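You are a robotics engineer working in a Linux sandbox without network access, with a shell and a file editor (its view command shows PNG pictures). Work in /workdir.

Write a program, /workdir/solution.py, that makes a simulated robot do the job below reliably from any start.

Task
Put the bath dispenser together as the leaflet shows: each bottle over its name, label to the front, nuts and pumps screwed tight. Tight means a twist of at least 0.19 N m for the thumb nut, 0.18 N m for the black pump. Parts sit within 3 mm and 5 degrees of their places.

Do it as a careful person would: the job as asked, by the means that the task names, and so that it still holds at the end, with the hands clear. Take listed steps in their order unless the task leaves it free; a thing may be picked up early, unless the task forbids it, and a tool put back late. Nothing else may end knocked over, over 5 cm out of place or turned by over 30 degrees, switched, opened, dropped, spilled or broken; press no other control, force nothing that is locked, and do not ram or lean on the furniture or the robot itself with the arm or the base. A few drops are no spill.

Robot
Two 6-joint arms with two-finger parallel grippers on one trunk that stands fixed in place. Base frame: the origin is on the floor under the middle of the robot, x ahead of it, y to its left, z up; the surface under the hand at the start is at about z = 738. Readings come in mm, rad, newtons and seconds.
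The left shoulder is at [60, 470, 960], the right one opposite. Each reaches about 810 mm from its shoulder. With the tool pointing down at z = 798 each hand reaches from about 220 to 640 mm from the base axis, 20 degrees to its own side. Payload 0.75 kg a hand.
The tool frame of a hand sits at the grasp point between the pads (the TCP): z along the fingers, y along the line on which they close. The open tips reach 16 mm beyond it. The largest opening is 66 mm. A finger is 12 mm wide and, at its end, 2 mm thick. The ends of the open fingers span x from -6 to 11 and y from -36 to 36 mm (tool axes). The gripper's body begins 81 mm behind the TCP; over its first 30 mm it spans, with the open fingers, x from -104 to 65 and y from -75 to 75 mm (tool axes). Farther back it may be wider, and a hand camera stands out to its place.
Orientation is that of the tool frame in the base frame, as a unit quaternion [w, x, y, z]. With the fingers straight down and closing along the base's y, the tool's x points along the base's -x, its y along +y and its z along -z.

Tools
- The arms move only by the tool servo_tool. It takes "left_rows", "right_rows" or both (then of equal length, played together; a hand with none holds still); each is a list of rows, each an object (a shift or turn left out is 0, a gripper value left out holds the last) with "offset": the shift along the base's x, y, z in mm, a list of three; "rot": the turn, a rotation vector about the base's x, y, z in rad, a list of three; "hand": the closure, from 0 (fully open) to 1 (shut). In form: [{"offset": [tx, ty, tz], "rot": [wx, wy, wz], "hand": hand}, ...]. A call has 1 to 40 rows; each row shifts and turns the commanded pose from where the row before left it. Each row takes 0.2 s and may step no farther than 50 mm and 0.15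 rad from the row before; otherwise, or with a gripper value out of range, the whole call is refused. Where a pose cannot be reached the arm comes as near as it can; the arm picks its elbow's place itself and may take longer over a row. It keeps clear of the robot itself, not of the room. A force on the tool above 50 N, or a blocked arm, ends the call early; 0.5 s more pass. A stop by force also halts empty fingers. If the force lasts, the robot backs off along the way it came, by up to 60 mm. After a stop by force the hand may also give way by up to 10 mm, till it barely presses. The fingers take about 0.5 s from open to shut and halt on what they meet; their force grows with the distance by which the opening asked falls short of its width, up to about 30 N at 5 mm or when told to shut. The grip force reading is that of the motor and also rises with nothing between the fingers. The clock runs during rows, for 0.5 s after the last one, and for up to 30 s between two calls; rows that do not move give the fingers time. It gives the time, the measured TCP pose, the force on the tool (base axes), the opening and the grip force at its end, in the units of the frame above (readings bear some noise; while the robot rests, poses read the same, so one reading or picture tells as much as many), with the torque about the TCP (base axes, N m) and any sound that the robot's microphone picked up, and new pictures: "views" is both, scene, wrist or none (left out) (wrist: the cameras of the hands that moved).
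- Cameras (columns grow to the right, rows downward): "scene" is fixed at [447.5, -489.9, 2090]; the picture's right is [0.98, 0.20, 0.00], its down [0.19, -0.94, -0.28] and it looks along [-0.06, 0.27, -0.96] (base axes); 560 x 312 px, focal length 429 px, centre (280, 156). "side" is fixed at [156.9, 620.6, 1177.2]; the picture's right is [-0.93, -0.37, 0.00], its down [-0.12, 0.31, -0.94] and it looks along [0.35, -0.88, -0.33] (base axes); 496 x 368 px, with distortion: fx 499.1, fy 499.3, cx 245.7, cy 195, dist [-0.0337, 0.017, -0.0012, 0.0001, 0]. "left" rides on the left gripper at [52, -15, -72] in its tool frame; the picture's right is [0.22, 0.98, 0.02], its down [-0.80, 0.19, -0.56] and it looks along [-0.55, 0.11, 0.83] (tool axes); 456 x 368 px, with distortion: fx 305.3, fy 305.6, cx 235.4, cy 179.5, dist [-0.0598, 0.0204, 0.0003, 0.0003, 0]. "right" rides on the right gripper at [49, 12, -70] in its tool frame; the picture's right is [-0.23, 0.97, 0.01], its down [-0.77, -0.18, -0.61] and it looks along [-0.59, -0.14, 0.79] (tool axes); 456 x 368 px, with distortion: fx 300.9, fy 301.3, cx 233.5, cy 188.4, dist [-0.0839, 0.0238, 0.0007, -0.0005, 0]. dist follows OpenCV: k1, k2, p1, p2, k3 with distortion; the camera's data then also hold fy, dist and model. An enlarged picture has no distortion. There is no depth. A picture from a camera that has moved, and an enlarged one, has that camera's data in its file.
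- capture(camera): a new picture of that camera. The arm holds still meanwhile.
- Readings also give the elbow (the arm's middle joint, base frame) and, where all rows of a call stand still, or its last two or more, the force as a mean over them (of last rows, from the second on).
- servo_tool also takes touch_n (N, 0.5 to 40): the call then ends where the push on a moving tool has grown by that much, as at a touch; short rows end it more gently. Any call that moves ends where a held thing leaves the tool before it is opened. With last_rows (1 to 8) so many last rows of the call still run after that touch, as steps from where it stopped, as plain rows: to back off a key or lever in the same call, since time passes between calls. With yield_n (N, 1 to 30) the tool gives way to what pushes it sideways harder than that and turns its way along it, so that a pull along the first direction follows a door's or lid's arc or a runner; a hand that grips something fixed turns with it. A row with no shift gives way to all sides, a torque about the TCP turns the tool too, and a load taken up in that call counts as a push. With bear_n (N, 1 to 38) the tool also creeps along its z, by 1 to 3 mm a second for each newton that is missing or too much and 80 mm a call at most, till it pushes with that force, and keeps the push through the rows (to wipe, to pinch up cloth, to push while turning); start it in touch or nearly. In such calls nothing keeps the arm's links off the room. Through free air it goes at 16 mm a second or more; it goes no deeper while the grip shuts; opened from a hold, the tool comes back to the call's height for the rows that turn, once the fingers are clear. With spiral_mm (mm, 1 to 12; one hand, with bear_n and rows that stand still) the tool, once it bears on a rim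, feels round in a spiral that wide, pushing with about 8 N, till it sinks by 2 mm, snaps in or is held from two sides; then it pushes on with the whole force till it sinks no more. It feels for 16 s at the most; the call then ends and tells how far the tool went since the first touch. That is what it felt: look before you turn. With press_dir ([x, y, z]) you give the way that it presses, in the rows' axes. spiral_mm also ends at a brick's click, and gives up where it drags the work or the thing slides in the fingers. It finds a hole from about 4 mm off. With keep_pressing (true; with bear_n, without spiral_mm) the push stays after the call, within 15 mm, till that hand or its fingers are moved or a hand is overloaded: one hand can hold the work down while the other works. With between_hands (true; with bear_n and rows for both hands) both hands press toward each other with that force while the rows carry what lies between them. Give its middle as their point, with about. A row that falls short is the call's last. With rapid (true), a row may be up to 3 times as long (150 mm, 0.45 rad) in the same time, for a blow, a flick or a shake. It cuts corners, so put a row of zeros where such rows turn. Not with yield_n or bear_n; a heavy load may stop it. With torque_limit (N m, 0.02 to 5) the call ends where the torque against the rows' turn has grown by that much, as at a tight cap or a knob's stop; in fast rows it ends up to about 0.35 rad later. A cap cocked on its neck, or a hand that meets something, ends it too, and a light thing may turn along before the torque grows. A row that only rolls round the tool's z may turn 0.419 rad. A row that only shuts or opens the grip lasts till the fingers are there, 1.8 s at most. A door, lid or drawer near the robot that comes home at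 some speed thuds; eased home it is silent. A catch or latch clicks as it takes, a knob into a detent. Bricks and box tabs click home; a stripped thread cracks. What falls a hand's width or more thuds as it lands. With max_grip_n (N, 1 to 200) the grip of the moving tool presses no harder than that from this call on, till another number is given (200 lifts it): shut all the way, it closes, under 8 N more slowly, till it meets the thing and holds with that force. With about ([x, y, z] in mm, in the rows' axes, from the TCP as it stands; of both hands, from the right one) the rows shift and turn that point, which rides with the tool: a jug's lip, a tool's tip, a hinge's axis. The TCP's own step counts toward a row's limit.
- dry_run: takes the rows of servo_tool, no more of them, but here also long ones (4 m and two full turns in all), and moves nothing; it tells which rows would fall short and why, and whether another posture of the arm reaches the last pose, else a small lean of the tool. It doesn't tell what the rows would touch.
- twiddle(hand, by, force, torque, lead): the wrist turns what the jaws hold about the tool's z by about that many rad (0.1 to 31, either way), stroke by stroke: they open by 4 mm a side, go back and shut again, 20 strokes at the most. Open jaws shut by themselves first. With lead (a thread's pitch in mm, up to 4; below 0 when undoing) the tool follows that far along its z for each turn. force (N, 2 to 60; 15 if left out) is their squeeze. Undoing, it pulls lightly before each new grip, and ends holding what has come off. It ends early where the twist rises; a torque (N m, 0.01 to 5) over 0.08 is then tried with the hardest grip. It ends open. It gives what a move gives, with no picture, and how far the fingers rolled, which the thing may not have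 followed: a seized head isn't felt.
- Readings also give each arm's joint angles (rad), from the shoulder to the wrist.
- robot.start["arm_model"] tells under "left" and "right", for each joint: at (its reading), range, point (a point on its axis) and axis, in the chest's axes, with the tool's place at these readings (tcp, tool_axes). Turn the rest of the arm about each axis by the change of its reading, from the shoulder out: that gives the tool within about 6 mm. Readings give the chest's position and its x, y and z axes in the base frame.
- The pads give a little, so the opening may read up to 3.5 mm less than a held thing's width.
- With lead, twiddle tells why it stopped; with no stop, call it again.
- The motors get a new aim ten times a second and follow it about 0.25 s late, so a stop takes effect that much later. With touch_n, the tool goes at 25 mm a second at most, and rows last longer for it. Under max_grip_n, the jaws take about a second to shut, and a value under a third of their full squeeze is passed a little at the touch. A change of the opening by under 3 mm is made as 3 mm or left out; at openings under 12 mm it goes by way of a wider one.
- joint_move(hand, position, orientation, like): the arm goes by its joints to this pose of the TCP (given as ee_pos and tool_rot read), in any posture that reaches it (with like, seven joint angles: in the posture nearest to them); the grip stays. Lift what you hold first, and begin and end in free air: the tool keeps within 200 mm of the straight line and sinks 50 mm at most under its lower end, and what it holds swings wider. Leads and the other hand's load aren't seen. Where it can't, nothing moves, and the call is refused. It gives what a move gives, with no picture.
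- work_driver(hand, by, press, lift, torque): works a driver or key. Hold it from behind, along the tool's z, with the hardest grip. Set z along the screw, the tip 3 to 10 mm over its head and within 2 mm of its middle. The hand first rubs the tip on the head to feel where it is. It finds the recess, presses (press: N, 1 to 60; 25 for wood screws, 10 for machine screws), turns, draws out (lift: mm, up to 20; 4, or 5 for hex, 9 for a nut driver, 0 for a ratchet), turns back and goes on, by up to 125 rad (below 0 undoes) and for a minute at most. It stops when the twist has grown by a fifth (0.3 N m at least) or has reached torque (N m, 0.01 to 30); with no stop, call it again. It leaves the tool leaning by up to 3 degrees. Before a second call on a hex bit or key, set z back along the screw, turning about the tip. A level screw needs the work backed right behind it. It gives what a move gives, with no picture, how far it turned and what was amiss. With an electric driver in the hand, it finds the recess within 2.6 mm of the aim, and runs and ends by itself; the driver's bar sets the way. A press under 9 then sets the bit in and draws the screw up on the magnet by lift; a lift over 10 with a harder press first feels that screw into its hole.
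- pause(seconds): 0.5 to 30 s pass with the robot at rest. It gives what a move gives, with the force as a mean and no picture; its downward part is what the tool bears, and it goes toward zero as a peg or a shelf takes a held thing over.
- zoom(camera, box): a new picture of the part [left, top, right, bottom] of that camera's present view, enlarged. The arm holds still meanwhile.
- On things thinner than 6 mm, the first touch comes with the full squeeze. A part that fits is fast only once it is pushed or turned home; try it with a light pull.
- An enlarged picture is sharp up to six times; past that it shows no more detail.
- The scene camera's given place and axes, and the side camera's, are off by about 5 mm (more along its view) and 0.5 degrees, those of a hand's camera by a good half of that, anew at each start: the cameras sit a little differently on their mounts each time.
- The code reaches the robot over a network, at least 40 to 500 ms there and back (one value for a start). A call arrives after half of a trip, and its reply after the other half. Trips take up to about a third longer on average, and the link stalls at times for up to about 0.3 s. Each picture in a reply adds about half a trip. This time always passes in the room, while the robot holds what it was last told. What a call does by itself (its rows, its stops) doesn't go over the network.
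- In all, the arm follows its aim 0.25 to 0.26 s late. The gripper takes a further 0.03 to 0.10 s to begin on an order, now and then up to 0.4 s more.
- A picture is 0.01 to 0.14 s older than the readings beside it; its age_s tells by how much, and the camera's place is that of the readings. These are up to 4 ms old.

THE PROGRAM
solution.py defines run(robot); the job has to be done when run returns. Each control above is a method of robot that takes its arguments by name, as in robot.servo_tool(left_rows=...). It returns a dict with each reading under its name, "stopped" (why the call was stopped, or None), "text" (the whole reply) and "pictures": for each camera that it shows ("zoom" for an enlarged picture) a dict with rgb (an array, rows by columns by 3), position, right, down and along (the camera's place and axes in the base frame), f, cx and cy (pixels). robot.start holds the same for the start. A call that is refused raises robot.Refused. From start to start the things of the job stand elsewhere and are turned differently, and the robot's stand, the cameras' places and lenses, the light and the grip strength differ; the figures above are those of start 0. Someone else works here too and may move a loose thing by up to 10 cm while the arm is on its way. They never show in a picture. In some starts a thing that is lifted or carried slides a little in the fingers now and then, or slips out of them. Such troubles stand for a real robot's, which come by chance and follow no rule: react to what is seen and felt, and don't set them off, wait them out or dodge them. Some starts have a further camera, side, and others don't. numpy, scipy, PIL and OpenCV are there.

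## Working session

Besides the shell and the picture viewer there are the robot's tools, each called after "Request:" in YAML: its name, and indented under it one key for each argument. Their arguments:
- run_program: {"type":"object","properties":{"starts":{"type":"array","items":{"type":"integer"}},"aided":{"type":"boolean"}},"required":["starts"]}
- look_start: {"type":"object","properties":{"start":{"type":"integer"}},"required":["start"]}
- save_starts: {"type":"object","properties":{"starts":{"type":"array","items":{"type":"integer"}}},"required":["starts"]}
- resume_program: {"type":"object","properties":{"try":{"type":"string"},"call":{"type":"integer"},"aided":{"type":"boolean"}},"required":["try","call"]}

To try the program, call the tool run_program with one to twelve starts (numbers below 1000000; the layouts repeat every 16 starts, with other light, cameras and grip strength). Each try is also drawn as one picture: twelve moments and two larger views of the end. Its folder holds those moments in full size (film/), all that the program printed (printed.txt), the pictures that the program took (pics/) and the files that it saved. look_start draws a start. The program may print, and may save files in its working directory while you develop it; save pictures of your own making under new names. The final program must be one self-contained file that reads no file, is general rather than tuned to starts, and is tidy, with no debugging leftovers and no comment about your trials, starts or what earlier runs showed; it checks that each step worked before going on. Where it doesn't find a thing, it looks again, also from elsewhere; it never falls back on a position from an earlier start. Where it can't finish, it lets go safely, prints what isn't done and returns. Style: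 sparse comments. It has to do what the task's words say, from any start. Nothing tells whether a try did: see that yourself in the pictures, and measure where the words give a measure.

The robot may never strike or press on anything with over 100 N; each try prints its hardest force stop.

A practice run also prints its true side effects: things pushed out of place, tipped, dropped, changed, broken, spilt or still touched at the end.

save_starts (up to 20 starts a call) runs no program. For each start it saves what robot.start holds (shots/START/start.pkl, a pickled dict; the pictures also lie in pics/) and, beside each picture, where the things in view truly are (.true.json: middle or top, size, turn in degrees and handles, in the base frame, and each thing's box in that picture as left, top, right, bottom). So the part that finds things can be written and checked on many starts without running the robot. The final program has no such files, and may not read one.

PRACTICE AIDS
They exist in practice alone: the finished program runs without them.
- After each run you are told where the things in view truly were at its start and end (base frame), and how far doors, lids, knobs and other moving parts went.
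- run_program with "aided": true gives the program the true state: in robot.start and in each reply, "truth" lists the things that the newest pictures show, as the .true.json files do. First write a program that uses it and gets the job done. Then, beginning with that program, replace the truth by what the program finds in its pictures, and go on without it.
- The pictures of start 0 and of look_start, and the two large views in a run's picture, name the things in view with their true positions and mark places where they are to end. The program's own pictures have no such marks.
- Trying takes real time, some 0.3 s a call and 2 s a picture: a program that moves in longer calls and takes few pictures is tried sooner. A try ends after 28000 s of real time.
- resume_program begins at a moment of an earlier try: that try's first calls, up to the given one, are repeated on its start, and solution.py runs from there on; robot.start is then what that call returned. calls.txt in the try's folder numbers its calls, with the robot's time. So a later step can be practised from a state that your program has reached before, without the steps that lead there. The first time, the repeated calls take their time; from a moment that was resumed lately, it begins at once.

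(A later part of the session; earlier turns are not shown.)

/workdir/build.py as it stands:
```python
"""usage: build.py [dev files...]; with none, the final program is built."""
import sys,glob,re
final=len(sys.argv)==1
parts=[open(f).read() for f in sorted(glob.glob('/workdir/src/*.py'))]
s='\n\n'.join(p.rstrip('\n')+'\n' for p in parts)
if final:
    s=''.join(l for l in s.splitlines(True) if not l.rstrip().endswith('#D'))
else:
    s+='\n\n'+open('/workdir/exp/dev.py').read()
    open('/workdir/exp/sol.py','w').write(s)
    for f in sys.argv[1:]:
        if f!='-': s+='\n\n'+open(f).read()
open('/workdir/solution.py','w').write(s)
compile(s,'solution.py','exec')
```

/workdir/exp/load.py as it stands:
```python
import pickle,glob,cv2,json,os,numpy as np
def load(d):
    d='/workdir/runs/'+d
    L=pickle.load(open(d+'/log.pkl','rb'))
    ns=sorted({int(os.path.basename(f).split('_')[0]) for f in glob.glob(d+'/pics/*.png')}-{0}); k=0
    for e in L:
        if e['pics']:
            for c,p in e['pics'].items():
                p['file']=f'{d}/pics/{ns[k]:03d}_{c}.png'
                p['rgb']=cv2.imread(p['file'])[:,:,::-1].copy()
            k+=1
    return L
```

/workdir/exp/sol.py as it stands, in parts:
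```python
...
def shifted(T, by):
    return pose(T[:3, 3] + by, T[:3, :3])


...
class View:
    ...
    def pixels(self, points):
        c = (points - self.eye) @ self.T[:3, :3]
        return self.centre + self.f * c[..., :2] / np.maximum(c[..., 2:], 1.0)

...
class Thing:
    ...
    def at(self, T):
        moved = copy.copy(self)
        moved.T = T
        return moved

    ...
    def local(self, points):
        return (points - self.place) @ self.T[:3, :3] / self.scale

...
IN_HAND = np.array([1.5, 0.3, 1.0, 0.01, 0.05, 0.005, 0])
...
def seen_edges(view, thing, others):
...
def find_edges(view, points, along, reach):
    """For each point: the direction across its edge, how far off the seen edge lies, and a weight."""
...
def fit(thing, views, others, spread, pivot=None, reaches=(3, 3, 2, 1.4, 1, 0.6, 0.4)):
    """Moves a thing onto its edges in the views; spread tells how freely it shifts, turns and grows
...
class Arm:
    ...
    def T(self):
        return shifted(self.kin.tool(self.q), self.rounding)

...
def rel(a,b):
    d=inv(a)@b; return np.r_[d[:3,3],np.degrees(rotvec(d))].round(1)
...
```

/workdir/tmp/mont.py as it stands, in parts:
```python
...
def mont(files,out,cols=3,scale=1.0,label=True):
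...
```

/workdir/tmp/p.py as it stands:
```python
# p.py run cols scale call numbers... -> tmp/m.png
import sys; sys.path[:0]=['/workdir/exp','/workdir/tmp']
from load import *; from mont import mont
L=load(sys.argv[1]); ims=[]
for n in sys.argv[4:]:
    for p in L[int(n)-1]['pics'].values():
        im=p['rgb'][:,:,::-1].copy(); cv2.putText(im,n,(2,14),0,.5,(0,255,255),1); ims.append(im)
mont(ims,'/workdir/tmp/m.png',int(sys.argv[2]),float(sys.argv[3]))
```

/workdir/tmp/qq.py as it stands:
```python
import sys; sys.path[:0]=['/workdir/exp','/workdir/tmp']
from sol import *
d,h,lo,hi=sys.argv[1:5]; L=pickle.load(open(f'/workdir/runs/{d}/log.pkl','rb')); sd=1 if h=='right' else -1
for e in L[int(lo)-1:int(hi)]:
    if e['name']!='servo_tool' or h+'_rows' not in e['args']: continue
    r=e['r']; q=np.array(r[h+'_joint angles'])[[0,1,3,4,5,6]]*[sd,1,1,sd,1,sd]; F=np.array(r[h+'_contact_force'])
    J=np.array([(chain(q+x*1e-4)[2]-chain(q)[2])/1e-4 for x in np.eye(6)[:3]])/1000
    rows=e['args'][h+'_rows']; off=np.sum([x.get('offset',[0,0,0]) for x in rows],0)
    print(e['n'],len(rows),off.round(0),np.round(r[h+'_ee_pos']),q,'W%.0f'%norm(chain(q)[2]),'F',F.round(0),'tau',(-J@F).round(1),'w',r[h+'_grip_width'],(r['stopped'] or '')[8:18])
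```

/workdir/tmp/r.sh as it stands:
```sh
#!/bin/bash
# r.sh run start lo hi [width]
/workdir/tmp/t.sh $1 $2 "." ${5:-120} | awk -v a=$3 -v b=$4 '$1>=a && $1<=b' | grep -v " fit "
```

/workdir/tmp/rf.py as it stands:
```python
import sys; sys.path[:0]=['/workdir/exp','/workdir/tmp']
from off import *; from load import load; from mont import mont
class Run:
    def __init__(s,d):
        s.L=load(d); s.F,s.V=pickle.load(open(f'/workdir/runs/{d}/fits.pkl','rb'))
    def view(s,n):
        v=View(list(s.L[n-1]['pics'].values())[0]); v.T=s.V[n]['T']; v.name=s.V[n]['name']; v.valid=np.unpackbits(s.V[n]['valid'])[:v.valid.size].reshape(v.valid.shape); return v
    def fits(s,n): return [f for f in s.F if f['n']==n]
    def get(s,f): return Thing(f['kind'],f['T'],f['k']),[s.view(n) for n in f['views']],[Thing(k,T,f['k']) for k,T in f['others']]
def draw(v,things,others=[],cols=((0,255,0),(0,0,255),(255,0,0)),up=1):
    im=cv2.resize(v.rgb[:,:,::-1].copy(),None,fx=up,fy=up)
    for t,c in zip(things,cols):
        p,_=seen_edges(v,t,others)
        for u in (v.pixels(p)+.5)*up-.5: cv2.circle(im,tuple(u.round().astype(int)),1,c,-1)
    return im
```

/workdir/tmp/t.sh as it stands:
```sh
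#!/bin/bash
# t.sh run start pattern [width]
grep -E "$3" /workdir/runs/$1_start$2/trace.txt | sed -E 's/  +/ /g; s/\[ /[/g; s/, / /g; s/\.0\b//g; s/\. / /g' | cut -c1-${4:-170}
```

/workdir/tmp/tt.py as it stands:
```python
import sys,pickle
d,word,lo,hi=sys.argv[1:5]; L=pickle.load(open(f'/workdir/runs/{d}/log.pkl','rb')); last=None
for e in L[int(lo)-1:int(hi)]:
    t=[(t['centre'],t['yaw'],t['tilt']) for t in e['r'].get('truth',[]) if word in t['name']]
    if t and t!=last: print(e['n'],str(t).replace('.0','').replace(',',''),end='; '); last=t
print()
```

Request:
run_program:
  starts: [1006,1003,82,83,84,85,86,87]
  aided: true

```text
start 1006: the program ran to its end; ended at 1802 s after 907 calls; force stops 0; side effects: none; picture: runs/029_start1006/film.png
truly, at the start (base frame, mm): shampoo bottle middle [508.0, 214.0, 798.0], turned -55.0 degrees; conditioner bottle middle [665.0, 33.0, 798.0], turned 122.0 degrees; body wash bottle middle [392.0, 3.0, 798.0], turned 70.0 degrees; locking plate middle [590.0, -244.0, 749.0], turned 65.0 degrees; thumb nut middle [466.0, -345.0, 743.0], turned -123.0 degrees; thumb nut middle [403.0, -199.0, 743.0], turned -88.0 degrees; black pump middle [378.0, -427.0, 812.0], turned -16.0 degrees; black pump middle [446.0, -446.0, 812.0], turned -16.0 degrees; black pump middle [513.0, -465.0, 812.0], turned -16.0 degrees; pump block middle [448.0, -439.0, 785.0], turned -106.0 degrees; slate dispenser stand middle [521.0, -140.0, 799.0], turned -108.0 degrees; plate rest middle [593.0, -243.0, 741.0], turned -104.0 degrees
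truly, at the end (base frame, mm): shampoo bottle middle [539.0, -77.0, 811.0], turned -108.0 degrees; conditioner bottle middle [517.0, -142.0, 811.0], turned -108.0 degrees; body wash bottle middle [497.0, -205.0, 811.0], turned -109.0 degrees; locking plate middle [519.0, -142.0, 850.0], turned -108.0 degrees; thumb nut middle [554.0, -32.0, 865.0], turned -30.0 degrees; thumb nut middle [482.0, -250.0, 865.0], turned -170.0 degrees; black pump middle [538.0, -70.0, 841.0], turned -176.0 degrees; black pump middle [515.0, -149.0, 841.0], turned -16.0 degrees; black pump middle [490.0, -202.0, 841.0], turned -121.0 degrees
OK bottle 0
OK bottle 0
OK bottle 0
OK plate 0
Trying again: injected
OK nut 1
Trying again: injected
OK nut 1
OK pump 0
OK pump 0
Trying again: injected
Trying again: the pump slipped out of the fingers
Trying again: the pump is not where it was
OK pump 3
The dispenser is assembled.
real 1906

start 1003: the program ran to its end; ended at 1780 s after 927 calls; force stops 0; side effects: none; picture: runs/029_start1003/film.png
truly, at the start (base frame, mm): shampoo bottle middle [444.0, 94.0, 800.0], turned -117.0 degrees; conditioner bottle middle [597.0, 217.0, 800.0], turned -65.0 degrees; body wash bottle middle [497.0, 385.0, 800.0], turned 54.0 degrees; locking plate middle [632.0, -80.0, 748.0], turned -109.0 degrees; thumb nut middle [397.0, -229.0, 742.0], turned -82.0 degrees; thumb nut middle [493.0, -231.0, 742.0], turned -118.0 degrees; black pump middle [341.0, -312.0, 815.0], turned -20.0 degrees; black pump middle [411.0, -338.0, 815.0], turned -20.0 degrees; black pump middle [481.0, -364.0, 815.0], turned -16.0 degrees; slate dispenser stand middle [518.0, -45.0, 801.0], turned -99.0 degrees; pump block middle [414.0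, -331.0, 786.0], turned -110.0 degrees; plate rest middle [628.0, -78.0, 740.0], turned -87.0 degrees
truly, at the end (base frame, mm): shampoo bottle middle [528.0, 26.0, 814.0], turned -99.0 degrees; conditioner bottle middle [516.0, -45.0, 814.0], turned -99.0 degrees; body wash bottle middle [506.0, -114.0, 814.0], turned -99.0 degrees; locking plate middle [516.0, -45.0, 855.0], turned -98.0 degrees; thumb nut middle [535.0, 75.0, 871.0], turned 57.0 degrees; thumb nut middle [498.0, -164.0, 871.0], turned 110.0 degrees; black pump middle [456.0, -82.0, 759.0], turned 174.0 degrees; black pump middle [516.0, -37.0, 847.0], turned -175.0 degrees; black pump middle [505.0, -122.0, 847.0], turned -13.0 degrees
OK bottle 0
Trying again: injected
OK bottle 1
OK bottle 0
Trying again: injected
OK plate 1
OK nut 0
Trying again: injected
OK nut 1
Trying again: injected
Trying again: the pump is out of reach
Trying again: the pump is out of reach
Trying again: the pump is out of reach
GIVEUP pump
OK pump 0
OK pump 0
The dispenser is assembled.
real 2174

start 82: the program ran to its end; ended at 2616 s after 1105 calls; force stops 0; side effects: disp pump0 is still touched; picture: runs/029_start82/film.png
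truly, at the start (base frame, mm): shampoo bottle middle [498.0, 332.0, 807.0], turned 118.0 degrees; conditioner bottle middle [418.0, 191.0, 807.0], turned 36.0 degrees; body wash bottle middle [577.0, 183.0, 807.0], turned 47.0 degrees; locking plate middle [668.0, -75.0, 755.0], turned -79.0 degrees; thumb nut middle [417.0, -189.0, 749.0], turned -62.0 degrees; thumb nut middle [483.0, -221.0, 749.0], turned -88.0 degrees; black pump middle [434.0, -308.0, 823.0], turned -11.0 degrees; black pump middle [507.0, -323.0, 823.0], turned -11.0 degrees; black pump middle [580.0, -337.0, 823.0], turned -11.0 degrees; slate dispenser stand middle [498.0, 0.0, 809.0], turned -113.0 degrees; pump block middle [509.0, -315.0, 793.0], turned -101.0 degrees; plate rest middle [673.0, -77.0, 747.0], turned -73.0 degrees
truly, at the end (base frame, mm): shampoo bottle middle [526.0, 66.0, 821.0], turned -113.0 degrees; conditioner bottle middle [497.0, 0.0, 821.0], turned -113.0 degrees; body wash bottle middle [469.0, -66.0, 821.0], turned -113.0 degrees; locking plate middle [497.0, 0.0, 863.0], turned -113.0 degrees; thumb nut middle [545.0, 112.0, 880.0], turned 5.0 degrees; thumb nut middle [451.0, -113.0, 880.0], turned 62.0 degrees; black pump middle [169.0, 65.0, 761.0], turned 128.0 degrees; black pump middle [505.0, 2.0, 854.0], turned 103.0 degrees; black pump middle [476.0, -62.0, 854.0], turned 123.0 degrees
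OK bottle 0
Trying again: injected
OK bottle 1
OK bottle 0
OK plate 0
OK nut 0
OK nut 0
Trying again: injected
Trying again: the pump is not where it was
Trying again: the fingers missed the pump
Trying again: no free way for the arm
GIVEUP pump
Trying again: the pump did not stay as it was put
OK pump 1
Trying again: injected
Trying again: the pump slipped out of the fingers
Trying again: the pump did not stay as it was put
OK pump 3
The dispenser is assembled.
real 2992

start 83: the program ran to its end; ended at 1047 s after 393 calls; force stops 7, the hardest at 50 N; side effects: none; picture: runs/029_start83/film.png
truly, at the start (base frame, mm): shampoo bottle middle [352.0, 33.0, 814.0], turned -113.0 degrees; conditioner bottle middle [530.0, 339.0, 814.0], turned -124.0 degrees; body wash bottle middle [542.0, 212.0, 814.0], turned 120.0 degrees; locking plate middle [602.0, -56.0, 764.0], turned -107.0 degrees; thumb nut middle [340.0, -161.0, 757.0], turned -79.0 degrees; thumb nut middle [369.0, -211.0, 757.0], turned -56.0 degrees; black pump middle [394.0, -385.0, 829.0], turned 4.0 degrees; black pump middle [467.0, -380.0, 829.0], turned 4.0 degrees; black pump middle [540.0, -375.0, 829.0], turned 4.0 degrees; pump block middle [467.0, -373.0, 801.0], turned -86.0 degrees; slate dispenser stand middle [481.0, -64.0, 816.0], turned -106.0 degrees; plate rest middle [597.0, -60.0, 756.0], turned -116.0 degrees
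truly, at the end (base frame, mm): shampoo bottle middle [262.0, 83.0, 774.0], turned -171.0 degrees; conditioner bottle middle [530.0, 339.0, 814.0], turned -124.0 degrees; body wash bottle middle [542.0, 212.0, 814.0], turned 120.0 degrees; locking plate middle [602.0, -56.0, 764.0], turned -107.0 degrees; thumb nut middle [301.0, -156.0, 757.0], turned -60.0 degrees; thumb nut middle [369.0, -211.0, 757.0], turned -56.0 degrees; black pump middle [394.0, -385.0, 829.0], turned 4.0 degrees; black pump middle [467.0, -380.0, 829.0], turned 4.0 degrees; black pump middle [540.0, -375.0, 829.0], turned 4.0 degrees
Trying again: the arm was stopped on its way
Trying again: something is under the hand
Trying again: the bottle did not stay as it was put
Trying again: the bottle does not sit well in the fingers
GIVEUP bottle
Not done: stop. Still to be fitted: bottle, bottle, plate, nut, nut, pump, pump, pump
real 1270

start 84: the program ran to its end; ended at 1190 s after 834 calls; force stops 0; side effects: none; picture: runs/029_start84/film.png
truly, at the start (base frame, mm): shampoo bottle middle [513.0, 313.0, 814.0], turned -68.0 degrees; conditioner bottle middle [568.0, 248.0, 814.0], turned -58.0 degrees; body wash bottle middle [400.0, 34.0, 814.0], turned 82.0 degrees; locking plate middle [613.0, 12.0, 761.0], turned -73.0 degrees; thumb nut middle [615.0, -173.0, 755.0], turned -25.0 degrees; thumb nut middle [526.0, -239.0, 755.0], turned -67.0 degrees; black pump middle [444.0, -362.0, 830.0], turned 4.0 degrees; black pump middle [522.0, -356.0, 830.0], turned 11.0 degrees; black pump middle [597.0, -351.0, 830.0], turned 4.0 degrees; pump block middle [520.0, -348.0, 800.0], turned -86.0 degrees; slate dispenser stand middle [510.0, -36.0, 816.0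], turned -82.0 degrees; plate rest middle [610.0, 16.0, 752.0], turned -76.0 degrees
truly, at the end (base frame, mm): shampoo bottle middle [499.0, 39.0, 829.0], turned -81.0 degrees; conditioner bottle middle [511.0, -33.0, 829.0], turned -80.0 degrees; body wash bottle middle [522.0, -107.0, 829.0], turned -81.0 degrees; locking plate middle [511.0, -34.0, 872.0], turned -81.0 degrees; thumb nut middle [530.0, -157.0, 888.0], turned -78.0 degrees; thumb nut middle [492.0, 90.0, 888.0], turned 73.0 degrees; black pump middle [497.0, 47.0, 863.0], turned -165.0 degrees; black pump middle [508.0, -25.0, 863.0], turned -159.0 degrees; black pump middle [529.0, -103.0, 863.0], turned 115.0 degrees
OK bottle 0
OK bottle 0
OK bottle 0
OK plate 0
OK nut 0
Trying again: injected
OK nut 1
OK pump 0
OK pump 0
Trying again: injected
OK pump 1
The dispenser is assembled.
real 1320

start 85: the program ran to its end; ended at 1597 s after 944 calls; force stops 0; side effects: none; picture: runs/029_start85/film.png
truly, at the start (base frame, mm): shampoo bottle middle [597.0, 70.0, 809.0], turned -138.0 degrees; conditioner bottle middle [535.0, 178.0, 809.0], turned -102.0 degrees; body wash bottle middle [368.0, 116.0, 809.0], turned 87.0 degrees; locking plate middle [596.0, -119.0, 759.0], turned -88.0 degrees; thumb nut middle [370.0, -250.0, 753.0], turned -95.0 degrees; thumb nut middle [453.0, -302.0, 753.0], turned -137.0 degrees; black pump middle [338.0, -382.0, 823.0], turned -17.0 degrees; black pump middle [404.0, -407.0, 823.0], turned -21.0 degrees; black pump middle [471.0, -433.0, 823.0], turned -21.0 degrees; pump block middle [407.0, -400.0, 795.0], turned -111.0 degrees; slate dispenser stand middle [468.0, -108.0, 810.0], turned -82.0 degrees
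truly, at the end (base frame, mm): shampoo bottle middle [457.0, -41.0, 822.0], turned -81.0 degrees; conditioner bottle middle [466.0, -110.0, 822.0], turned -81.0 degrees; body wash bottle middle [476.0, -177.0, 822.0], turned -83.0 degrees; locking plate middle [467.0, -109.0, 862.0], turned -82.0 degrees; thumb nut middle [450.0, 6.0, 877.0], turned -75.0 degrees; thumb nut middle [483.0, -224.0, 877.0], turned 167.0 degrees; black pump middle [458.0, -48.0, 853.0], turned 13.0 degrees; black pump middle [468.0, -102.0, 853.0], turned 169.0 degrees; black pump middle [468.0, -178.0, 853.0], turned -82.0 degrees
OK bottle 0
Trying again: injected
Trying again: the bottle slid through the fingers
OK bottle 2
OK bottle 0
OK plate 0
OK nut 0
OK nut 0
OK pump 0
Trying again: injected
OK pump 1
Trying again: injected
OK pump 1
The dispenser is assembled.
real 2022

start 86: the program ran to its end; ended at 1704 s after 962 calls; force stops 0; side effects: none; picture: runs/029_start86/film.png
truly, at the start (base frame, mm): shampoo bottle middle [426.0, 269.0, 806.0], turned -83.0 degrees; conditioner bottle middle [662.0, 243.0, 806.0], turned 100.0 degrees; body wash bottle middle [524.0, 323.0, 806.0], turned 25.0 degrees; locking plate middle [644.0, -56.0, 756.0], turned 100.0 degrees; thumb nut middle [371.0, -192.0, 750.0], turned -79.0 degrees; thumb nut middle [493.0, -177.0, 750.0], turned -132.0 degrees; black pump middle [463.0, -271.0, 821.0], turned -9.0 degrees; black pump middle [534.0, -282.0, 821.0], turned -9.0 degrees; black pump middle [604.0, -293.0, 821.0], turned -9.0 degrees; slate dispenser stand middle [486.0, 12.0, 807.0], turned -71.0 degrees; pump block middle [535.0, -274.0, 793.0], turned -99.0 degrees; plate rest middle [642.0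, -53.0, 748.0], turned -93.0 degrees
truly, at the end (base frame, mm): shampoo bottle middle [463.0, 70.0, 819.0], turned -71.0 degrees; conditioner bottle middle [486.0, 5.0, 819.0], turned -73.0 degrees; body wash bottle middle [507.0, -61.0, 819.0], turned -71.0 degrees; locking plate middle [484.0, 5.0, 859.0], turned 109.0 degrees; thumb nut middle [254.0, 59.0, 750.0], turned -85.0 degrees; thumb nut middle [523.0, -105.0, 876.0], turned -151.0 degrees; black pump middle [464.0, 78.0, 851.0], turned 170.0 degrees; black pump middle [488.0, 12.0, 851.0], turned 162.0 degrees; black pump middle [510.0, -68.0, 851.0], turned 22.0 degrees
OK bottle 0
Trying again: injected
OK bottle 1
OK bottle 0
Trying again: injected
Trying again: the plate slipped out of the fingers
OK plate 2
Trying again: the nut is not where it was
Trying again: injected
Trying again: the nut slipped out of the fingers
Trying again: something is under the hand
GIVEUP nut
OK nut 0
OK pump 0
OK pump 0
OK pump 0
The dispenser is assembled.
real 2244

start 87: the program ran to its end; ended at 1732 s after 960 calls; force stops 0; side effects: none; picture: runs/029_start87/film.png
truly, at the start (base frame, mm): shampoo bottle middle [555.0, 299.0, 807.0], turned -6.0 degrees; conditioner bottle middle [521.0, 369.0, 807.0], turned -54.0 degrees; body wash bottle middle [392.0, 174.0, 807.0], turned -94.0 degrees; locking plate middle [655.0, 85.0, 756.0], turned 81.0 degrees; thumb nut middle [454.0, -215.0, 749.0], turned -121.0 degrees; thumb nut middle [660.0, -200.0, 749.0], turned -87.0 degrees; black pump middle [422.0, -338.0, 822.0], turned 16.0 degrees; black pump middle [493.0, -318.0, 822.0], turned 10.0 degrees; black pump middle [564.0, -298.0, 822.0], turned 16.0 degrees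; pump block middle [491.0, -311.0, 793.0], turned -74.0 degrees; slate dispenser stand middle [530.0, -18.0, 808.0], turned -99.0 degrees
truly, at the end (base frame, mm): shampoo bottle middle [540.0, 52.0, 820.0], turned -99.0 degrees; conditioner bottle middle [529.0, -19.0, 820.0], turned -98.0 degrees; body wash bottle middle [517.0, -88.0, 820.0], turned -99.0 degrees; locking plate middle [530.0, -18.0, 861.0], turned 81.0 degrees; thumb nut middle [534.0, -198.0, 749.0], turned -139.0 degrees; thumb nut middle [511.0, -136.0, 877.0], turned 12.0 degrees; black pump middle [543.0, 45.0, 854.0], turned 22.0 degrees; black pump middle [344.0, 45.0, 761.0], turned -13.0 degrees; black pump middle [512.0, -93.0, 854.0], turned -47.0 degrees
OK bottle 0
OK bottle 0
OK bottle 0
OK plate 0
Trying again: injected
Trying again: the nut is not where it was
Trying again: the nut is out of reach
Trying again: the nut is out of reach
GIVEUP nut
OK nut 0
Trying again: the pump did not stay as it was put
OK pump 1
Trying again: injected
Trying again: something is under the hand
Trying again: the pump did not stay as it was put
Trying again: the pump did not stay as it was put
GIVEUP pump
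OK pump 0
The dispenser is assembled.
real 2150
```

```bash
cd /workdir; tmp/t.sh 029 83 'FAULT|REFUGE|LEG|TROUBLE|SEATED|WEIGHT|HAUL|REFOUND|TRUE|LOST|!!|PECK|locate bottle|gripped|LOW' 190 | head -70
```

```text
95 131 FAULT bottle none
104 131 LEG bottle right lean 25 w 48.46 [0 0 84.51] [352.74 32.29 750.28] [501.29 0.61 764.27] tilt [0 0.] margin 8
108 173 locate bottle 0.54 [-0.3 0.5 0.2 -0 -0 0.6]
111 176 locate bottle 0.57 [-0 -0.3 0.1 -0 -0 0.1]
116 183 gripped bottle 46.7 48.46 [1.3 0.2 1.3 -0.1 0.2 0.2]
117 185 WEIGHT 5.79 5.79 24.82
119 185 locate bottle 0.52 [0.8 0.2 -0.3 -0 -0.1 0.1]
121 185 locate bottle 0 LOST
121 185 LOW 14
124 196 locate bottle 0.51 [1.3 -0.3 0 -0.2 0.2 0.1]
126 196 locate bottle 0 LOST
129 205 TROUBLE in carry something is under the hand
129 205 LOW None
130 207 !! stopped in row 5 (right hand): the force on the tool passed its limit at 50 N (the readings are from after the stop); the commanded pose is now the measured one | 
131 210 !! stopped in row 13 (right hand): the force on the tool passed its limit at 50 N (the readings are from after the stop); the commanded pose is now the measured one | 
132 213 !! stopped in row 10 (right hand): the force on the tool passed its limit at 50 N (the readings are from after the stop); the commanded pose is now the measured one | 
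133 217 !! stopped in row 18 (right hand): the force on the tool passed its limit at 50 N (the readings are from after the stop); the commanded pose is now the measured one | 
133 217 TROUBLE the arm was stopped on its way
134 217 REFUGE bottle True False [340.44 0.9 749.98] 2.06 0.1
134 217 LOW None
135 219 !! stopped in row 4 (right hand): the force on the tool passed its limit at 50 N (the readings are from after the stop); the commanded pose is now the measured one | 
136 221 !! stopped in row 5 (right hand): the force on the tool passed its limit at 50 N (the readings are from after the stop); the commanded pose is now the measured one | 
159 290 REFOUND bottle 0.44 3 [494.31 -31.81 817.65] 78.81 0
159 290 TRUE ([482 -58 810] 101 [774 846])
166 336 REFOUND bottle 0.31 3 [448.41 -122.92 798.19] 85.17 0
166 336 TRUE ([482 -58 810] 101 [774 846])
172 378 REFOUND bottle 0.27 3 [430.67 -354.87 888.89] 100.08 0
172 378 TRUE ([482 -58 810] 101 [774 846])
178 405 REFOUND bottle 0.32 3 [490.52 -36.47 824.59] 8.97 0
178 405 TRUE ([482 -58 810] 101 [774 846])
184 429 REFOUND bottle 0.2 3 [365.47 -319.88 938.7 ] 49.6 1.59
184 429 TRUE ([482 -58 810] 101 [774 846])
194 476 REFOUND bottle 0.27 3 [540.63 111.7 833.43] 92.74 0
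194 476 TRUE ([542 212 814] 0 [749 879])
199 504 locate bottle 0.48 [0.6 -0.8 -0.4 0.4 0.1 -2.8]
204 519 locate bottle 0.51 [0.4 -0.3 -0.2 -0.3 0 -0.2]
204 519 LEG bottle left lean 55 w 52.09 [-0.42 -1.37 59.08] [471.61 -95.61 803.44] [294.24 90.13 749.06] tilt [79 0.] margin 8
208 527 locate bottle 0.6 [1.1 1.6 0.7 -1.2 0.1 1 ]
211 529 locate bottle 0.6 [-0 -0.9 -0.2 -0.3 0.1 2.5]
215 537 gripped bottle 50.7 52.09 [1.3 -0.2 -0.5 -0 0.1 -0.2]
215 537 HAUL 2.42 [0 0 0.]
217 540 WEIGHT 9.84 7.52 13.15
217 540 HAUL 3.56 [-150.08 55.46 -0 ]
219 550 WEIGHT 5.56 7.52 30.98
221 550 locate bottle 0.59 [0.2 -5 0.7 -0 -0 0.2]
221 550 LOW None
225 568 locate bottle 0.54 [0.6 -0.4 0.3 1 -0.4 0.6]
227 574 TROUBLE in carry something is under the hand
227 574 REFUGE bottle False False [315.73 -64.98 772.45] 77.41 0.04
227 574 LOW None
232 593 locate bottle 0.61 [-0.3 6.4 -0.4 5.6 0.4 -0.6]
234 598 TROUBLE something is under the hand
235 598 REFUGE bottle True False [316.49 -50.6 772.26] 79.73 0.14
235 598 LOW 4
258 664 REFOUND bottle 0.54 3 [345 19.84 814.52] 90.49 2.64
258 664 TRUE ([332 -9 813] 90 [788 837])
263 705 locate bottle 0.57 [2.4 -0.3 -0.1 -0.1 -1.2 -0.3]
267 713 locate bottle 0.61 [-2 0.1 0.3 0.1 1.5 -0.3]
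267 713 LEG bottle left lean 65 w 48.46 [-0 -2.6 58.87] [321.67 -44.6 814.91] [308.61 197.23 749.06] tilt [91 0.] margin 8
272 730 locate bottle 0.69 [0.2 0.4 -0.1 -0.2 -0 0.4]
275 733 locate bottle 0.69 [-0.2 -1.4 0.1 -0.8 0.1 0.2]
278 738 gripped bottle 46.7 48.46 [0.5 -1.1 -0.1 0.4 -0.1 0 ]
278 738 HAUL 0.51 [-13.41 14.84 -0 ]
280 742 WEIGHT 5.77 7.52 31.57
282 742 locate bottle 0.6 [-0.1 -0.5 -0.6 0.5 0.2 -0.5]
282 742 LOW None
286 761 locate bottle 0.43 [-1 2.7 -0.3 1.4 0.2 0 ]
288 761 locate bottle 0 LOST
290 772 !! stopped in row 3 (left hand): the force on the tool passed its limit at 50 N (the readings are from after the stop); the commanded pose is now the measured one | 
291 774 TROUBLE in carry something is under the hand
```

```bash
cd /workdir && tmp/r.sh 029 83 116 140 150 | grep -v '  fit' | cut -c1-110 | head -30; python3 tmp/qq.py 029_start83 right 116 142 | cut -c1-200; python3 tmp/p.py 029_start83 4 0.7 110 118 119 123 124 127 128 134
```

```text
116 183 gripped bottle 46.7 48.46 [1.3 0.2 1.3 -0.1 0.2 0.2]
117 185 WEIGHT 5.79 5.79 24.82
119 185 locate bottle 0.52 [0.8 0.2 -0.3 -0 -0.1 0.1]
119 185 label 1 1 0.33
121 185 locate bottle 0 LOST
121 185 LOW 14
124 196 locate bottle 0.51 [1.3 -0.3 0 -0.2 0.2 0.1]
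124 196 label 1 1 0.69
126 196 locate bottle 0 LOST
128 196 locate stand 0.71 [-0.2 0.1 0 0 0 0.1]
128 196 settle 5.8 -16.5
129 205 settle 10.6 -15.5
129 205 TROUBLE in carry something is under the hand
129 205 LOW None
130 207 !! stopped in row 5 (right hand): the force on the tool passed its limit at 50 N (the readings are fro
131 210 !! stopped in row 13 (right hand): the force on the tool passed its limit at 50 N (the readings are fr
132 213 !! stopped in row 10 (right hand): the force on the tool passed its limit at 50 N (the readings are fr
133 217 !! stopped in row 18 (right hand): the force on the tool passed its limit at 50 N (the readings are fr
133 217 TROUBLE the arm was stopped on its way
134 217 spy pic#67 []
134 217 REFUGE bottle True False [340.44 0.9 749.98] 2.06 0.1
134 217 LOW None
135 219 !! stopped in row 4 (right hand): the force on the tool passed its limit at 50 N (the readings are fro
136 221 !! stopped in row 5 (right hand): the force on the tool passed its limit at 50 N (the readings are fro
137 222 lower 154.7 owed 7.7 [-16.9 -17.7 1.2]
138 224 lower 154.8 owed 15.8 [5.5 5.8 11.6]
139 225 lower 154.7 owed 23.7 [-2.2 -4.1 12.7]
116 1 [0 0 0] [343.  40. 844.] [ 1.06  0.66  1.39  0.02  0.65 -0.22] W501 F [ 1. -1.  4.] tau [0.7 2.2 1.1] w 46.7 
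117 7 [ 2.  1. 58.] [341.  35. 869.] [ 1.06  0.61  1.37  0.01  0.74 -0.21] W504 F [  2.   3. -15.] tau [ 0.2 -8.  -3.8] w 46.5 
122 17 [153. -31.   6.] [494.  13. 902.] [ 0.79  0.89  0.75  0.17  1.1  -0.58] W583 F [-19. -19.  -4.] tau [ 0.   1.2 -1.7] w 46.5 
129 4 [  1.  -4. -20.] [499.  16. 901.] [ 0.79  0.89  0.76  0.16  1.05 -0.58] W582 F [10. 10. 16.] tau [-0.1  7.1  5. ] w 46.7 
130 19 [-155.   27.   -1.] [490.  -1. 882.] [ 0.79  0.84  0.9   0.15  1.01 -0.61] W569 F [-4. -5. -3.] tau [ 0.5 -0.8 -1.1] w 46.7 in row 5 (
131 39 [-121.   31.   31.] [495.  11. 897.] [ 0.8   0.87  0.81  0.15  1.05 -0.58] W578 F [-20. -20.  -8.] tau [-0.4 -1.1 -3.2] w 46.7 in row 13 
132 39 [-36. -37.  34.] [498.  11. 902.] [ 0.79  0.86  0.81  0.15  1.04 -0.58] W578 F [-16. -16.  -5.] tau [ 0.   0.1 -2.1] w 46.7 in row 10 
133 39 [-12.  -9.  33.] [497.  14. 902.] [ 0.79  0.87  0.79  0.16  1.05 -0.59] W580 F [-15. -14.  -3.] tau [-0.5  0.8 -1.4] w 46.7 in row 18 
135 21 [-167.   -5.  -28.] [495.   9. 901.] [ 0.79  0.86  0.81  0.15  1.06 -0.58] W578 F [-10. -11.  -2.] tau [ 0.1  0.5 -1.1] w 46.7 in row 4 (
136 39 [-165.   -1.  -12.] [493.   8. 900.] [ 0.79  0.85  0.82  0.15  1.06 -0.58] W577 F [-15. -15.  -4.] tau [-0.1  0.3 -1.8] w 46.5 in row 5 (
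137 3 [-0. -0. -9.] [494.   9. 900.] [ 0.79  0.86  0.81  0.15  1.06 -0.58] W578 F [-17. -18.   1.] tau [ 0.2  3.6 -0.4] w 46.5 
138 3 [-1. -1. -8.] [495.  10. 900.] [ 0.79  0.86  0.81  0.15  1.05 -0.58] W578 F [ 6.  6. 12.] tau [-0.1  5.6  3.7] w 46.7 
139 3 [-1. -1. -8.] [495.  10. 900.] [ 0.79  0.86  0.81  0.16  1.05 -0.59] W578 F [-2. -4. 13.] tau [0.7 7.7 3.7] w 46.7 
140 2 [ 2.  2. 24.] [495.   9. 900.] [ 0.79  0.86  0.81  0.16  1.05 -0.59] W578 F [15. 15.  6.] tau [0.1 1.  2.5] w 46.5 
141 1 [0 0 0] [495.   9. 900.] [ 0.79  0.86  0.81  0.15  1.05 -0.58] W578 F [-3. -4. -1.] tau [ 0.2  0.3 -0.3] w 62.7 
142 6 [ -1. -10.  73.] [492.   2. 955.] [ 0.79  0.8   0.75  0.14  1.16 -0.57] W583 F [ 1.  2. -7.] tau [-0.3 -4.1 -2.1] w 62.7 
```

View /workdir/tmp/m.png

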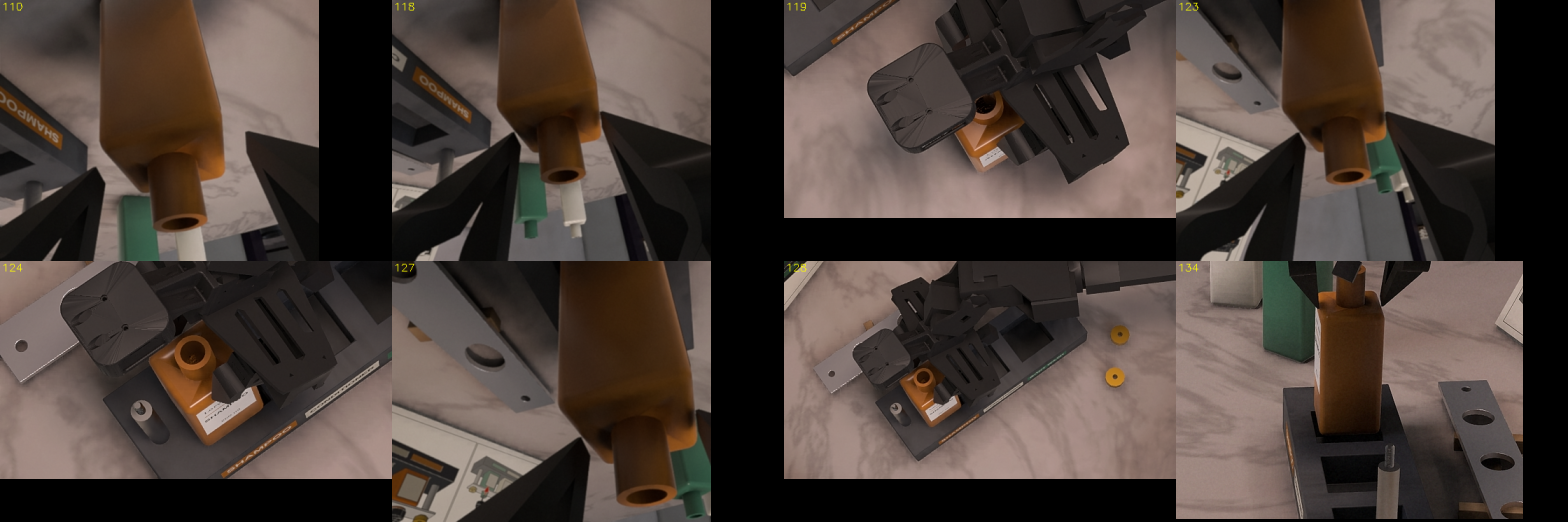

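```bash
cd /workdir && python3 build.py -; tmp/r.sh 029 83 119 119 150 | cut -c1-110 | head -9;  tmp/r.sh 029 83 121 121 150 | sort -k5 -n -r | cut -c1-110 | head -5; tmp/r.sh 029 83 124 124 150 | cut -c1-110 | head -9; python3 tmp/tt.py 029_start83 shampoo 110 128; cat tmp/ih5.py; cat > tmp/ih6.py <<'E'
import sys; sys.path[:0]=['/workdir/exp','/workdir/tmp']
from rf import *
R=Run(sys.argv[1]); ims=[]
for n,i in [x.split(':') for x in sys.argv[2:]]:
    t,V,o=R.get(R.fits(int(n))[int(i)])
    for v in V: ims.append(draw(v,[t],o))
mont(ims,'/workdir/tmp/m.png',4,0.8)
E
python3 tmp/ih6.py 029_start83 119:0 119:4 124:0 124:4
```

```text
119 185 locate bottle 0.52 [0.8 0.2 -0.3 -0 -0.1 0.1]
119 185 label 1 1 0.33
121 185 locate bottle 0 LOST
121 185 LOW 14
124 196 locate bottle 0.51 [1.3 -0.3 0 -0.2 0.2 0.1]
124 196 label 1 1 0.69
110 [([352 33 814] -113 0)]; 117 [([347 25 817] -112 1)]; 122 [([498 8 853] -106 1)]; 
import sys; sys.path[:0]=['/workdir/exp','/workdir/tmp']
from rf import *
import sol,types,glob
for d in sorted(glob.glob('/workdir/runs/02[67]_start*')):
  F,V=pickle.load(open(d+'/fits.pkl','rb')); ns=[n for n,g in itertools.groupby([f for f in F if f['spread'][1]==0.3],key=lambda f:f['n']) if max(f['r'][0] for f in g)<.52]
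  if not ns: continue
  R=Run(d.split('/')[-1])
  for n in ns[:4]:
    f=R.fits(n)[0]; t,vs,o=R.get(f); t.T=f['T0']; P=f['pivot']
    j=Job.__new__(Job); Planner.__init__(j); j.things=o+[t]; j.look=lambda arm,th,m=0,**k: j.locate(th,vs,**k)
    arm=types.SimpleNamespace(held=t,T=P@pose((-PAD_X,0,3-TIP))); sol.TRACE.clear(); t0=time.time()
    try: j.look_at_load(arm)
    except Failed: pass
    print(d[-6:],n,[str(l)[7:] for l in sol.TRACE if 'locate' in str(l)],t.local(P[:3,3]).round(),round(time.time()-t0))
```

View /workdir/tmp/m.png

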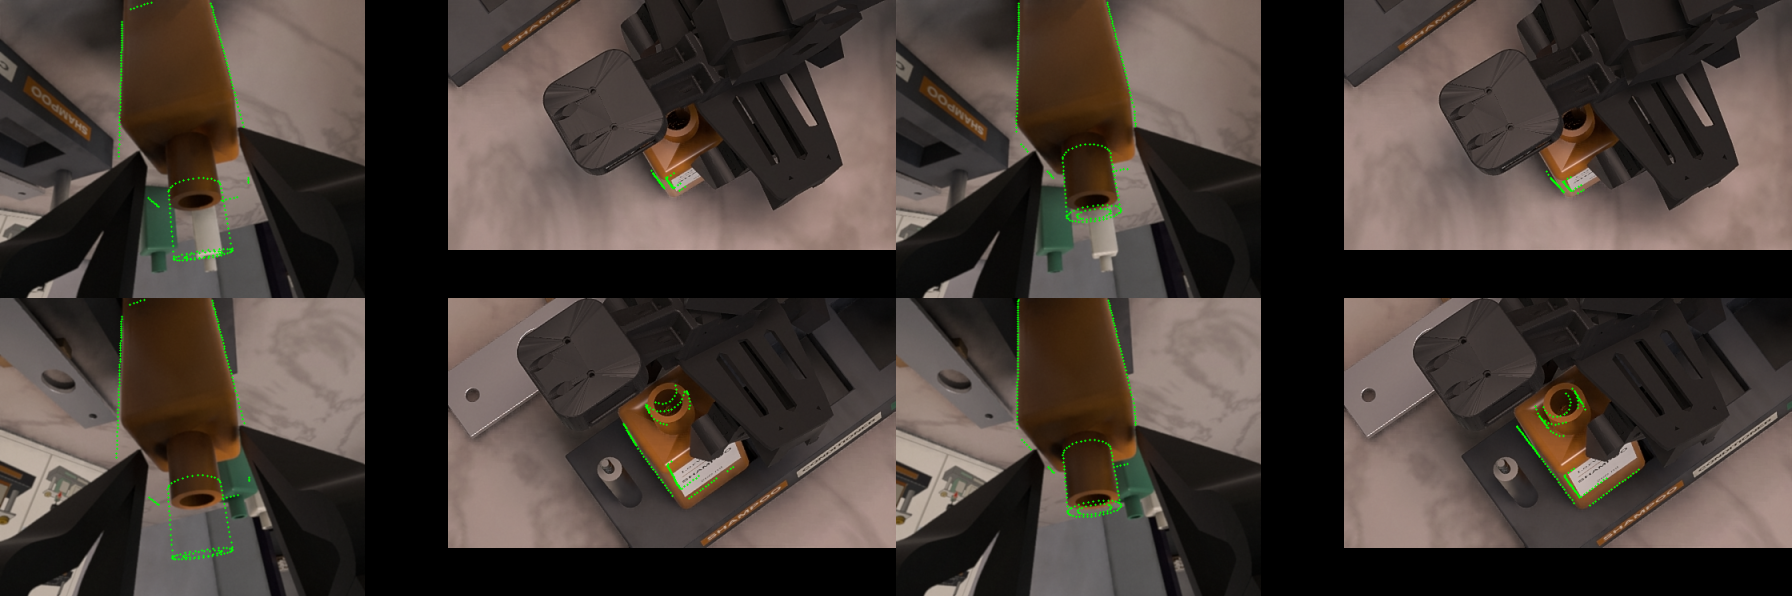

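```bash
cd /workdir && grep -E '^(119|124) .*  fit' runs/029_start83/trace.txt | awk '{c[$1]++; if (c[$1]<9) print}' | cut -c1-110; grep -E '^(121|126) .*  fit' runs/029_start83/trace.txt | sort -k5 -n -r | head -8 | cut -c1-110; cat tmp/tt.py; cat src/b_camera.py | sed -n 1,100p
```

```text
119 185   fit bottle 0.52 303 [ 0.8  0.2 -0.3 -0.  -0.1  0.1]
119 185   fit bottle 0.48 298 [ 0.7  0.2 -4.9  0.1 -0.1  0.1]
119 185   fit bottle 0.48 252 [ 0.5  0.2 -8.3 -0.  -0.1  0.1]
119 185   fit bottle 0.49 295 [  0.8   0.1 -11.6  -0.   -0.2   0.3]
119 185   fit bottle 0.52 297 [  1.2  -0.2 -16.9  -0.3  -0.8   0.3]
119 185   fit bottle 0.56 303 [  0.9   0.  -22.6  -0.2  -0.4   0.1]
119 185   fit bottle 0.27 310 [  1.6   0.5 -26.    0.1  -3.8  -0.1]
119 185   fit bottle 0.22 307 [  2.2   0.5 -36.9   0.2  -4.4  -0.1]
124 196   fit bottle 0.51 358 [ 1.3 -0.3  0.  -0.2  0.2  0.1]
124 196   fit bottle 0.52 365 [ 1.3 -0.4 -4.2 -0.2  0.1  0.1]
124 196   fit bottle 0.54 376 [ 1.4 -0.5 -8.6 -0.2  0.   0.2]
124 196   fit bottle 0.45 392 [  2.   -0.4 -14.2  -0.2  -1.7   0.2]
124 196   fit bottle 0.53 401 [  2.   -0.7 -18.4  -0.4  -1.9   0.4]
124 196   fit bottle 0.49 403 [  2.    0.1 -22.6   0.   -1.8  -0.3]
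124 196   fit bottle 0.45 395 [  2.2  -0.4 -28.4  -0.2  -1.8   0.2]
124 196   fit bottle 0.31 407 [ -2.    1.2 -37.3   0.3  -1.6  -0.3]
121 185   fit bottle 0.6 302 [ -0.3  -0.  -21.7  -0.1   0.4   0.1]
121 185   fit bottle 0.56 261 [ -0.4   0.  -22.   -0.1   0.2   0.1]
121 185   fit bottle 0.55 260 [ -0.5  -0.1 -21.2  -0.1   1.    0.6]
121 185   fit bottle 0.54 260 [ -0.5  -0.1 -21.2  -0.1   1.    0.6]
126 196   fit bottle 0.51 404 [  0.6   0.3 -21.7   0.2  -0.8  -0.3]
126 196   fit bottle 0.51 374 [ 0.1 -0.1 -7.1  0.  -0.1  0.1]
126 196   fit bottle 0.5 405 [  0.8  -0.4 -18.5  -0.2  -2.1   0.5]
126 196   fit bottle 0.5 401 [  1.1  -0.4 -18.4  -0.2  -2.2   0.5]
import sys,pickle
d,word,lo,hi=sys.argv[1:5]; L=pickle.load(open(f'/workdir/runs/{d}/log.pkl','rb')); last=None
for e in L[int(lo)-1:int(hi)]:
    t=[(t['centre'],t['yaw'],t['tilt']) for t in e['r'].get('truth',[]) if word in t['name']]
    if t and t!=last: print(e['n'],str(t).replace('.0','').replace(',',''),end='; '); last=t
print()
# ---------------------------------------------------------------- pictures

def blur(image, sigma):
    return cv2.GaussianBlur(image, (0, 0), sigma)


def sample(image, uv):
    uv = uv.astype(np.float32)
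    return cv2.remap(image, uv[..., 0], uv[..., 1], cv2.INTER_LINEAR)


class View:
    """An undistorted picture; T is the best known pose of its camera."""

    def __init__(self, data, arm=None):
        u, _, vt = np.linalg.svd(np.array([data['right'], data['down'], data['along']]).T)
        self.given = self.T = pose(data['position'], u @ vt)
        self.rgb, self.f = np.asarray(data['rgb']), data['f']
        self.centre = np.array([data['cx'], data['cy']]) - 0.5
        self.valid = np.pad(np.ones(np.array(self.rgb.shape[:2]) - 4, np.uint8), 2)
        self.name, self.q = (arm.name, arm.q) if arm else ('scene', None)

    @property
    def eye(self):
        return self.T[:3, 3]

    def depth(self, points):
        return (points - self.eye) @ self.T[:3, 2]

    def pixels(self, points):
        c = (points - self.eye) @ self.T[:3, :3]
        return self.centre + self.f * c[..., :2] / np.maximum(c[..., 2:], 1.0)

    def shows(self, points):
        uv = self.pixels(np.asarray(points, float)).reshape(1, -1, 2)
        return sample(self.valid, uv)[0] > 0 if uv.size else np.zeros(0, bool)

    def hull(self, points):
        return cv2.convexHull(self.pixels(points).round().astype(np.int32))

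    def cover(self, points):
        cv2.fillConvexPoly(self.valid, self.hull(points), 0)

    def cover_balls(self, balls):
        balls = balls[self.depth(balls[:, :3]) > 20]
        for (u, v), r in zip(self.pixels(balls[:, :3]), (balls[:, 3] + 8) * self.f / self.depth(balls[:, :3])):
            cv2.circle(self.valid, (int(u), int(v)), int(r), 0, -1)

    def box_around(self, points, margin):
        size = np.array(self.valid.shape[::-1], float)
        uv, pad = self.pixels(points), margin * self.f / np.maximum(self.depth(points), 60)[:, None]
        low, high = np.clip((uv - pad).min(0), 0, size), np.clip((uv + pad).max(0), 0, size)
        part = size * np.clip(((high - low) / size).max(), 1 / 6, 1)
        corner = np.clip((low + high - part) / 2, 0, size - part)
        return np.r_[corner, np.minimum(corner + part, size)]

    def smooth(self, sigma, window=np.s_[:]):
        return blur(16 * np.sqrt(self.rgb[window].astype(np.float32) + 8), max(sigma, 0.7))

    def smooth_at(self, uv, sigma):
        last = np.array(self.valid.shape[::-1]) - 1
        (u, v), (U, V) = np.clip([uv.min((0, 1)) - 3 * sigma - 3, uv.max((0, 1)) + 3 * sigma + 3], 0, last).astype(int)
        return sample(self.smooth(sigma, np.s_[v:V + 1, u:U + 1]), uv - (u, v))

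    def colours(self, points):
        return sample(self.rgb, self.pixels(points)[None])[0].astype(float)

    def flattened(self, image, corner, shape, z, step=1.0):
        """The image as seen on the level plane z (rows along y), and where it is valid."""
        K = np.array([[self.f, 0, self.centre[0]], [0, self.f, self.centre[1]], [0, 0, 1]])
        H = K @ self.T[:3, :3].T @ np.c_[X * step, Y * step, np.r_[corner, z] - self.eye]
        flat, valid = [cv2.warpPerspective(a, H, tuple(shape), flags=cv2.INTER_LINEAR | cv2.WARP_INVERSE_MAP)
                       for a in (image, self.valid.astype(np.float32))]
        ahead = H[2, 0] * np.arange(shape[0]) + H[2, 1] * np.arange(shape[1])[:, None] + H[2, 2] > 0
        return flat, (valid > 0.99) & ahead


def changed(before, after, also):
    """The later view, valid only round what differs from the earlier one and round some sets of points."""
    differs = 0
    for a, b in zip(cv2.split(before.rgb), cv2.split(after.rgb)):
        gain = np.log((blur(b.astype(np.float32), 1.5) + 12) / (blur(a.astype(np.float32), 1.5) + 12))
        differs += (gain - np.median(gain[after.valid > 0])) ** 2
    marks = cv2.erode((differs > 0.01) * before.valid * after.valid, np.ones((3, 3)))
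    for points in also:
        cv2.fillConvexPoly(marks, after.hull(points), 1)
    view = copy.copy(after)
    view.valid = cv2.dilate(marks, np.ones((25, 25))) * after.valid
    return view


def stitched(tiles):
    """One large view from enlarged pictures of the same camera."""
    f = tiles[0].f
    spans = np.array([(c - t.centre) * f / t.f for t in tiles for c in (0, np.array(t.valid.shape[::-1]))])
    centre, size = -spans.min(0), tuple(np.ptp(spans, axis=0).astype(int))
    total, count = np.zeros(size[::-1] + (3,), np.float32), np.zeros(size[::-1], np.float32)
    for t in tiles:
        M = np.c_[np.eye(2) * f / t.f, centre - t.centre * f / t.f]
        inside = cv2.warpAffine(t.valid.astype(np.float32), M, size) > 0.99
```

```bash
cd /workdir && cat > tmp/ih7.py <<'E'
import sys; sys.path[:0]=['/workdir/exp','/workdir/tmp']
from rf import *
R=Run(sys.argv[1]); ims=[]
for n in sys.argv[2:]:
    f=R.fits(int(n))[0]; t,V,o=R.get(f); P=f['pivot']
    for s in (0,6,12,18,21,24):
        u=t.at(shifted(f['T0'],-s*Z)); r=fit(u,V,o,IN_HAND,P); out=[]
        for v in V:
            p,a=seen_edges(v,u,o); _,off,w=find_edges(v,p,a,0.4); hit=w*(abs(off)<.7); hz=abs(a@u.T[:3,2])<.5; top=u.local(p)[:,2]>130
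            out+=['%s v %.2f/%d h %.2f/%d top %.2f/%d'%(v.name,hit[~hz].mean(),(~hz).sum(),hit[hz&~top].mean() if (hz&~top).any() else 0,(hz&~top).sum(),hit[hz&top].mean() if (hz&top).any() else 0,(hz&top).sum())]
            if s in(0,21) and v.name!='scene':
                im=cv2.resize(v.rgb[:,:,::-1].copy(),None,fx=2,fy=2)
                for uv,h in zip(v.pixels(p)*2+.5,hit): cv2.circle(im,tuple(uv.round().astype(int)),1,(0,int(255*h),int(255*(1-h))),-1)
                ims.append(im[:,230:700])
        print(n,s,'%.2f'%r[0],rel(f['T0'],u.T),*out)
mont(ims,'/workdir/tmp/m.png',4,0.9)
E
python3 tmp/ih7.py 029_start83 119 124
```

```text
119 0 0.52 [ 0.8  0.2 -0.3 -0.  -0.1  0.1] right v 0.70/115 h 0.23/41 top 0.45/59 scene v 0.51/77 h 0.29/10 top 0.00/0
119 6 0.49 [ 0.7  0.2 -6.6  0.1 -0.1  0.2] right v 0.73/117 h 0.26/31 top 0.19/59 scene v 0.48/77 h 0.01/11 top 0.00/0
119 12 0.50 [  0.6   0.1 -12.6  -0.    0.1   0.2] right v 0.76/114 h 0.17/33 top 0.17/59 scene v 0.59/77 h 0.14/12 top 0.00/0
119 18 0.58 [  0.3  -0.1 -21.4  -0.2   1.1   0.3] right v 0.54/108 h 0.34/44 top 0.71/59 scene v 0.86/30 h 0.76/19 top 0.00/0
119 21 0.63 [  0.4   0.  -21.9  -0.1   0.4   0.2] right v 0.65/107 h 0.60/45 top 0.71/59 scene v 0.44/30 h 0.75/20 top 0.00/0
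119 24 0.65 [  0.5  -0.  -22.1  -0.1   0.3   0.2] right v 0.65/107 h 0.60/45 top 0.69/59 scene v 0.66/77 h 0.71/14 top 0.00/0
124 0 0.51 [ 1.3 -0.3  0.  -0.2  0.2  0.1] right v 0.67/115 h 0.37/37 top 0.06/59 scene v 0.82/71 h 0.48/52 top 0.18/24
124 6 0.53 [ 1.4 -0.4 -6.2 -0.2  0.1  0.2] right v 0.71/116 h 0.29/28 top 0.10/59 scene v 0.86/81 h 0.38/56 top 0.37/28
124 12 0.54 [  1.5  -0.7 -14.2  -0.3  -0.    0.2] right v 0.75/112 h 0.22/36 top 0.17/59 scene v 0.89/91 h 0.37/55 top 0.22/29
124 18 0.65 [  1.7  -0.2 -21.2  -0.   -0.1   0.1] right v 0.57/105 h 0.33/45 top 0.64/59 scene v 0.87/96 h 0.72/56 top 0.65/34
124 21 0.65 [  1.7  -0.2 -21.3  -0.   -0.1   0.1] right v 0.58/105 h 0.33/45 top 0.66/59 scene v 0.87/96 h 0.72/56 top 0.65/34
124 24 0.65 [  1.7  -0.2 -21.4  -0.   -0.2   0.1] right v 0.57/105 h 0.33/45 top 0.65/59 scene v 0.87/96 h 0.72/56 top 0.68/34
```

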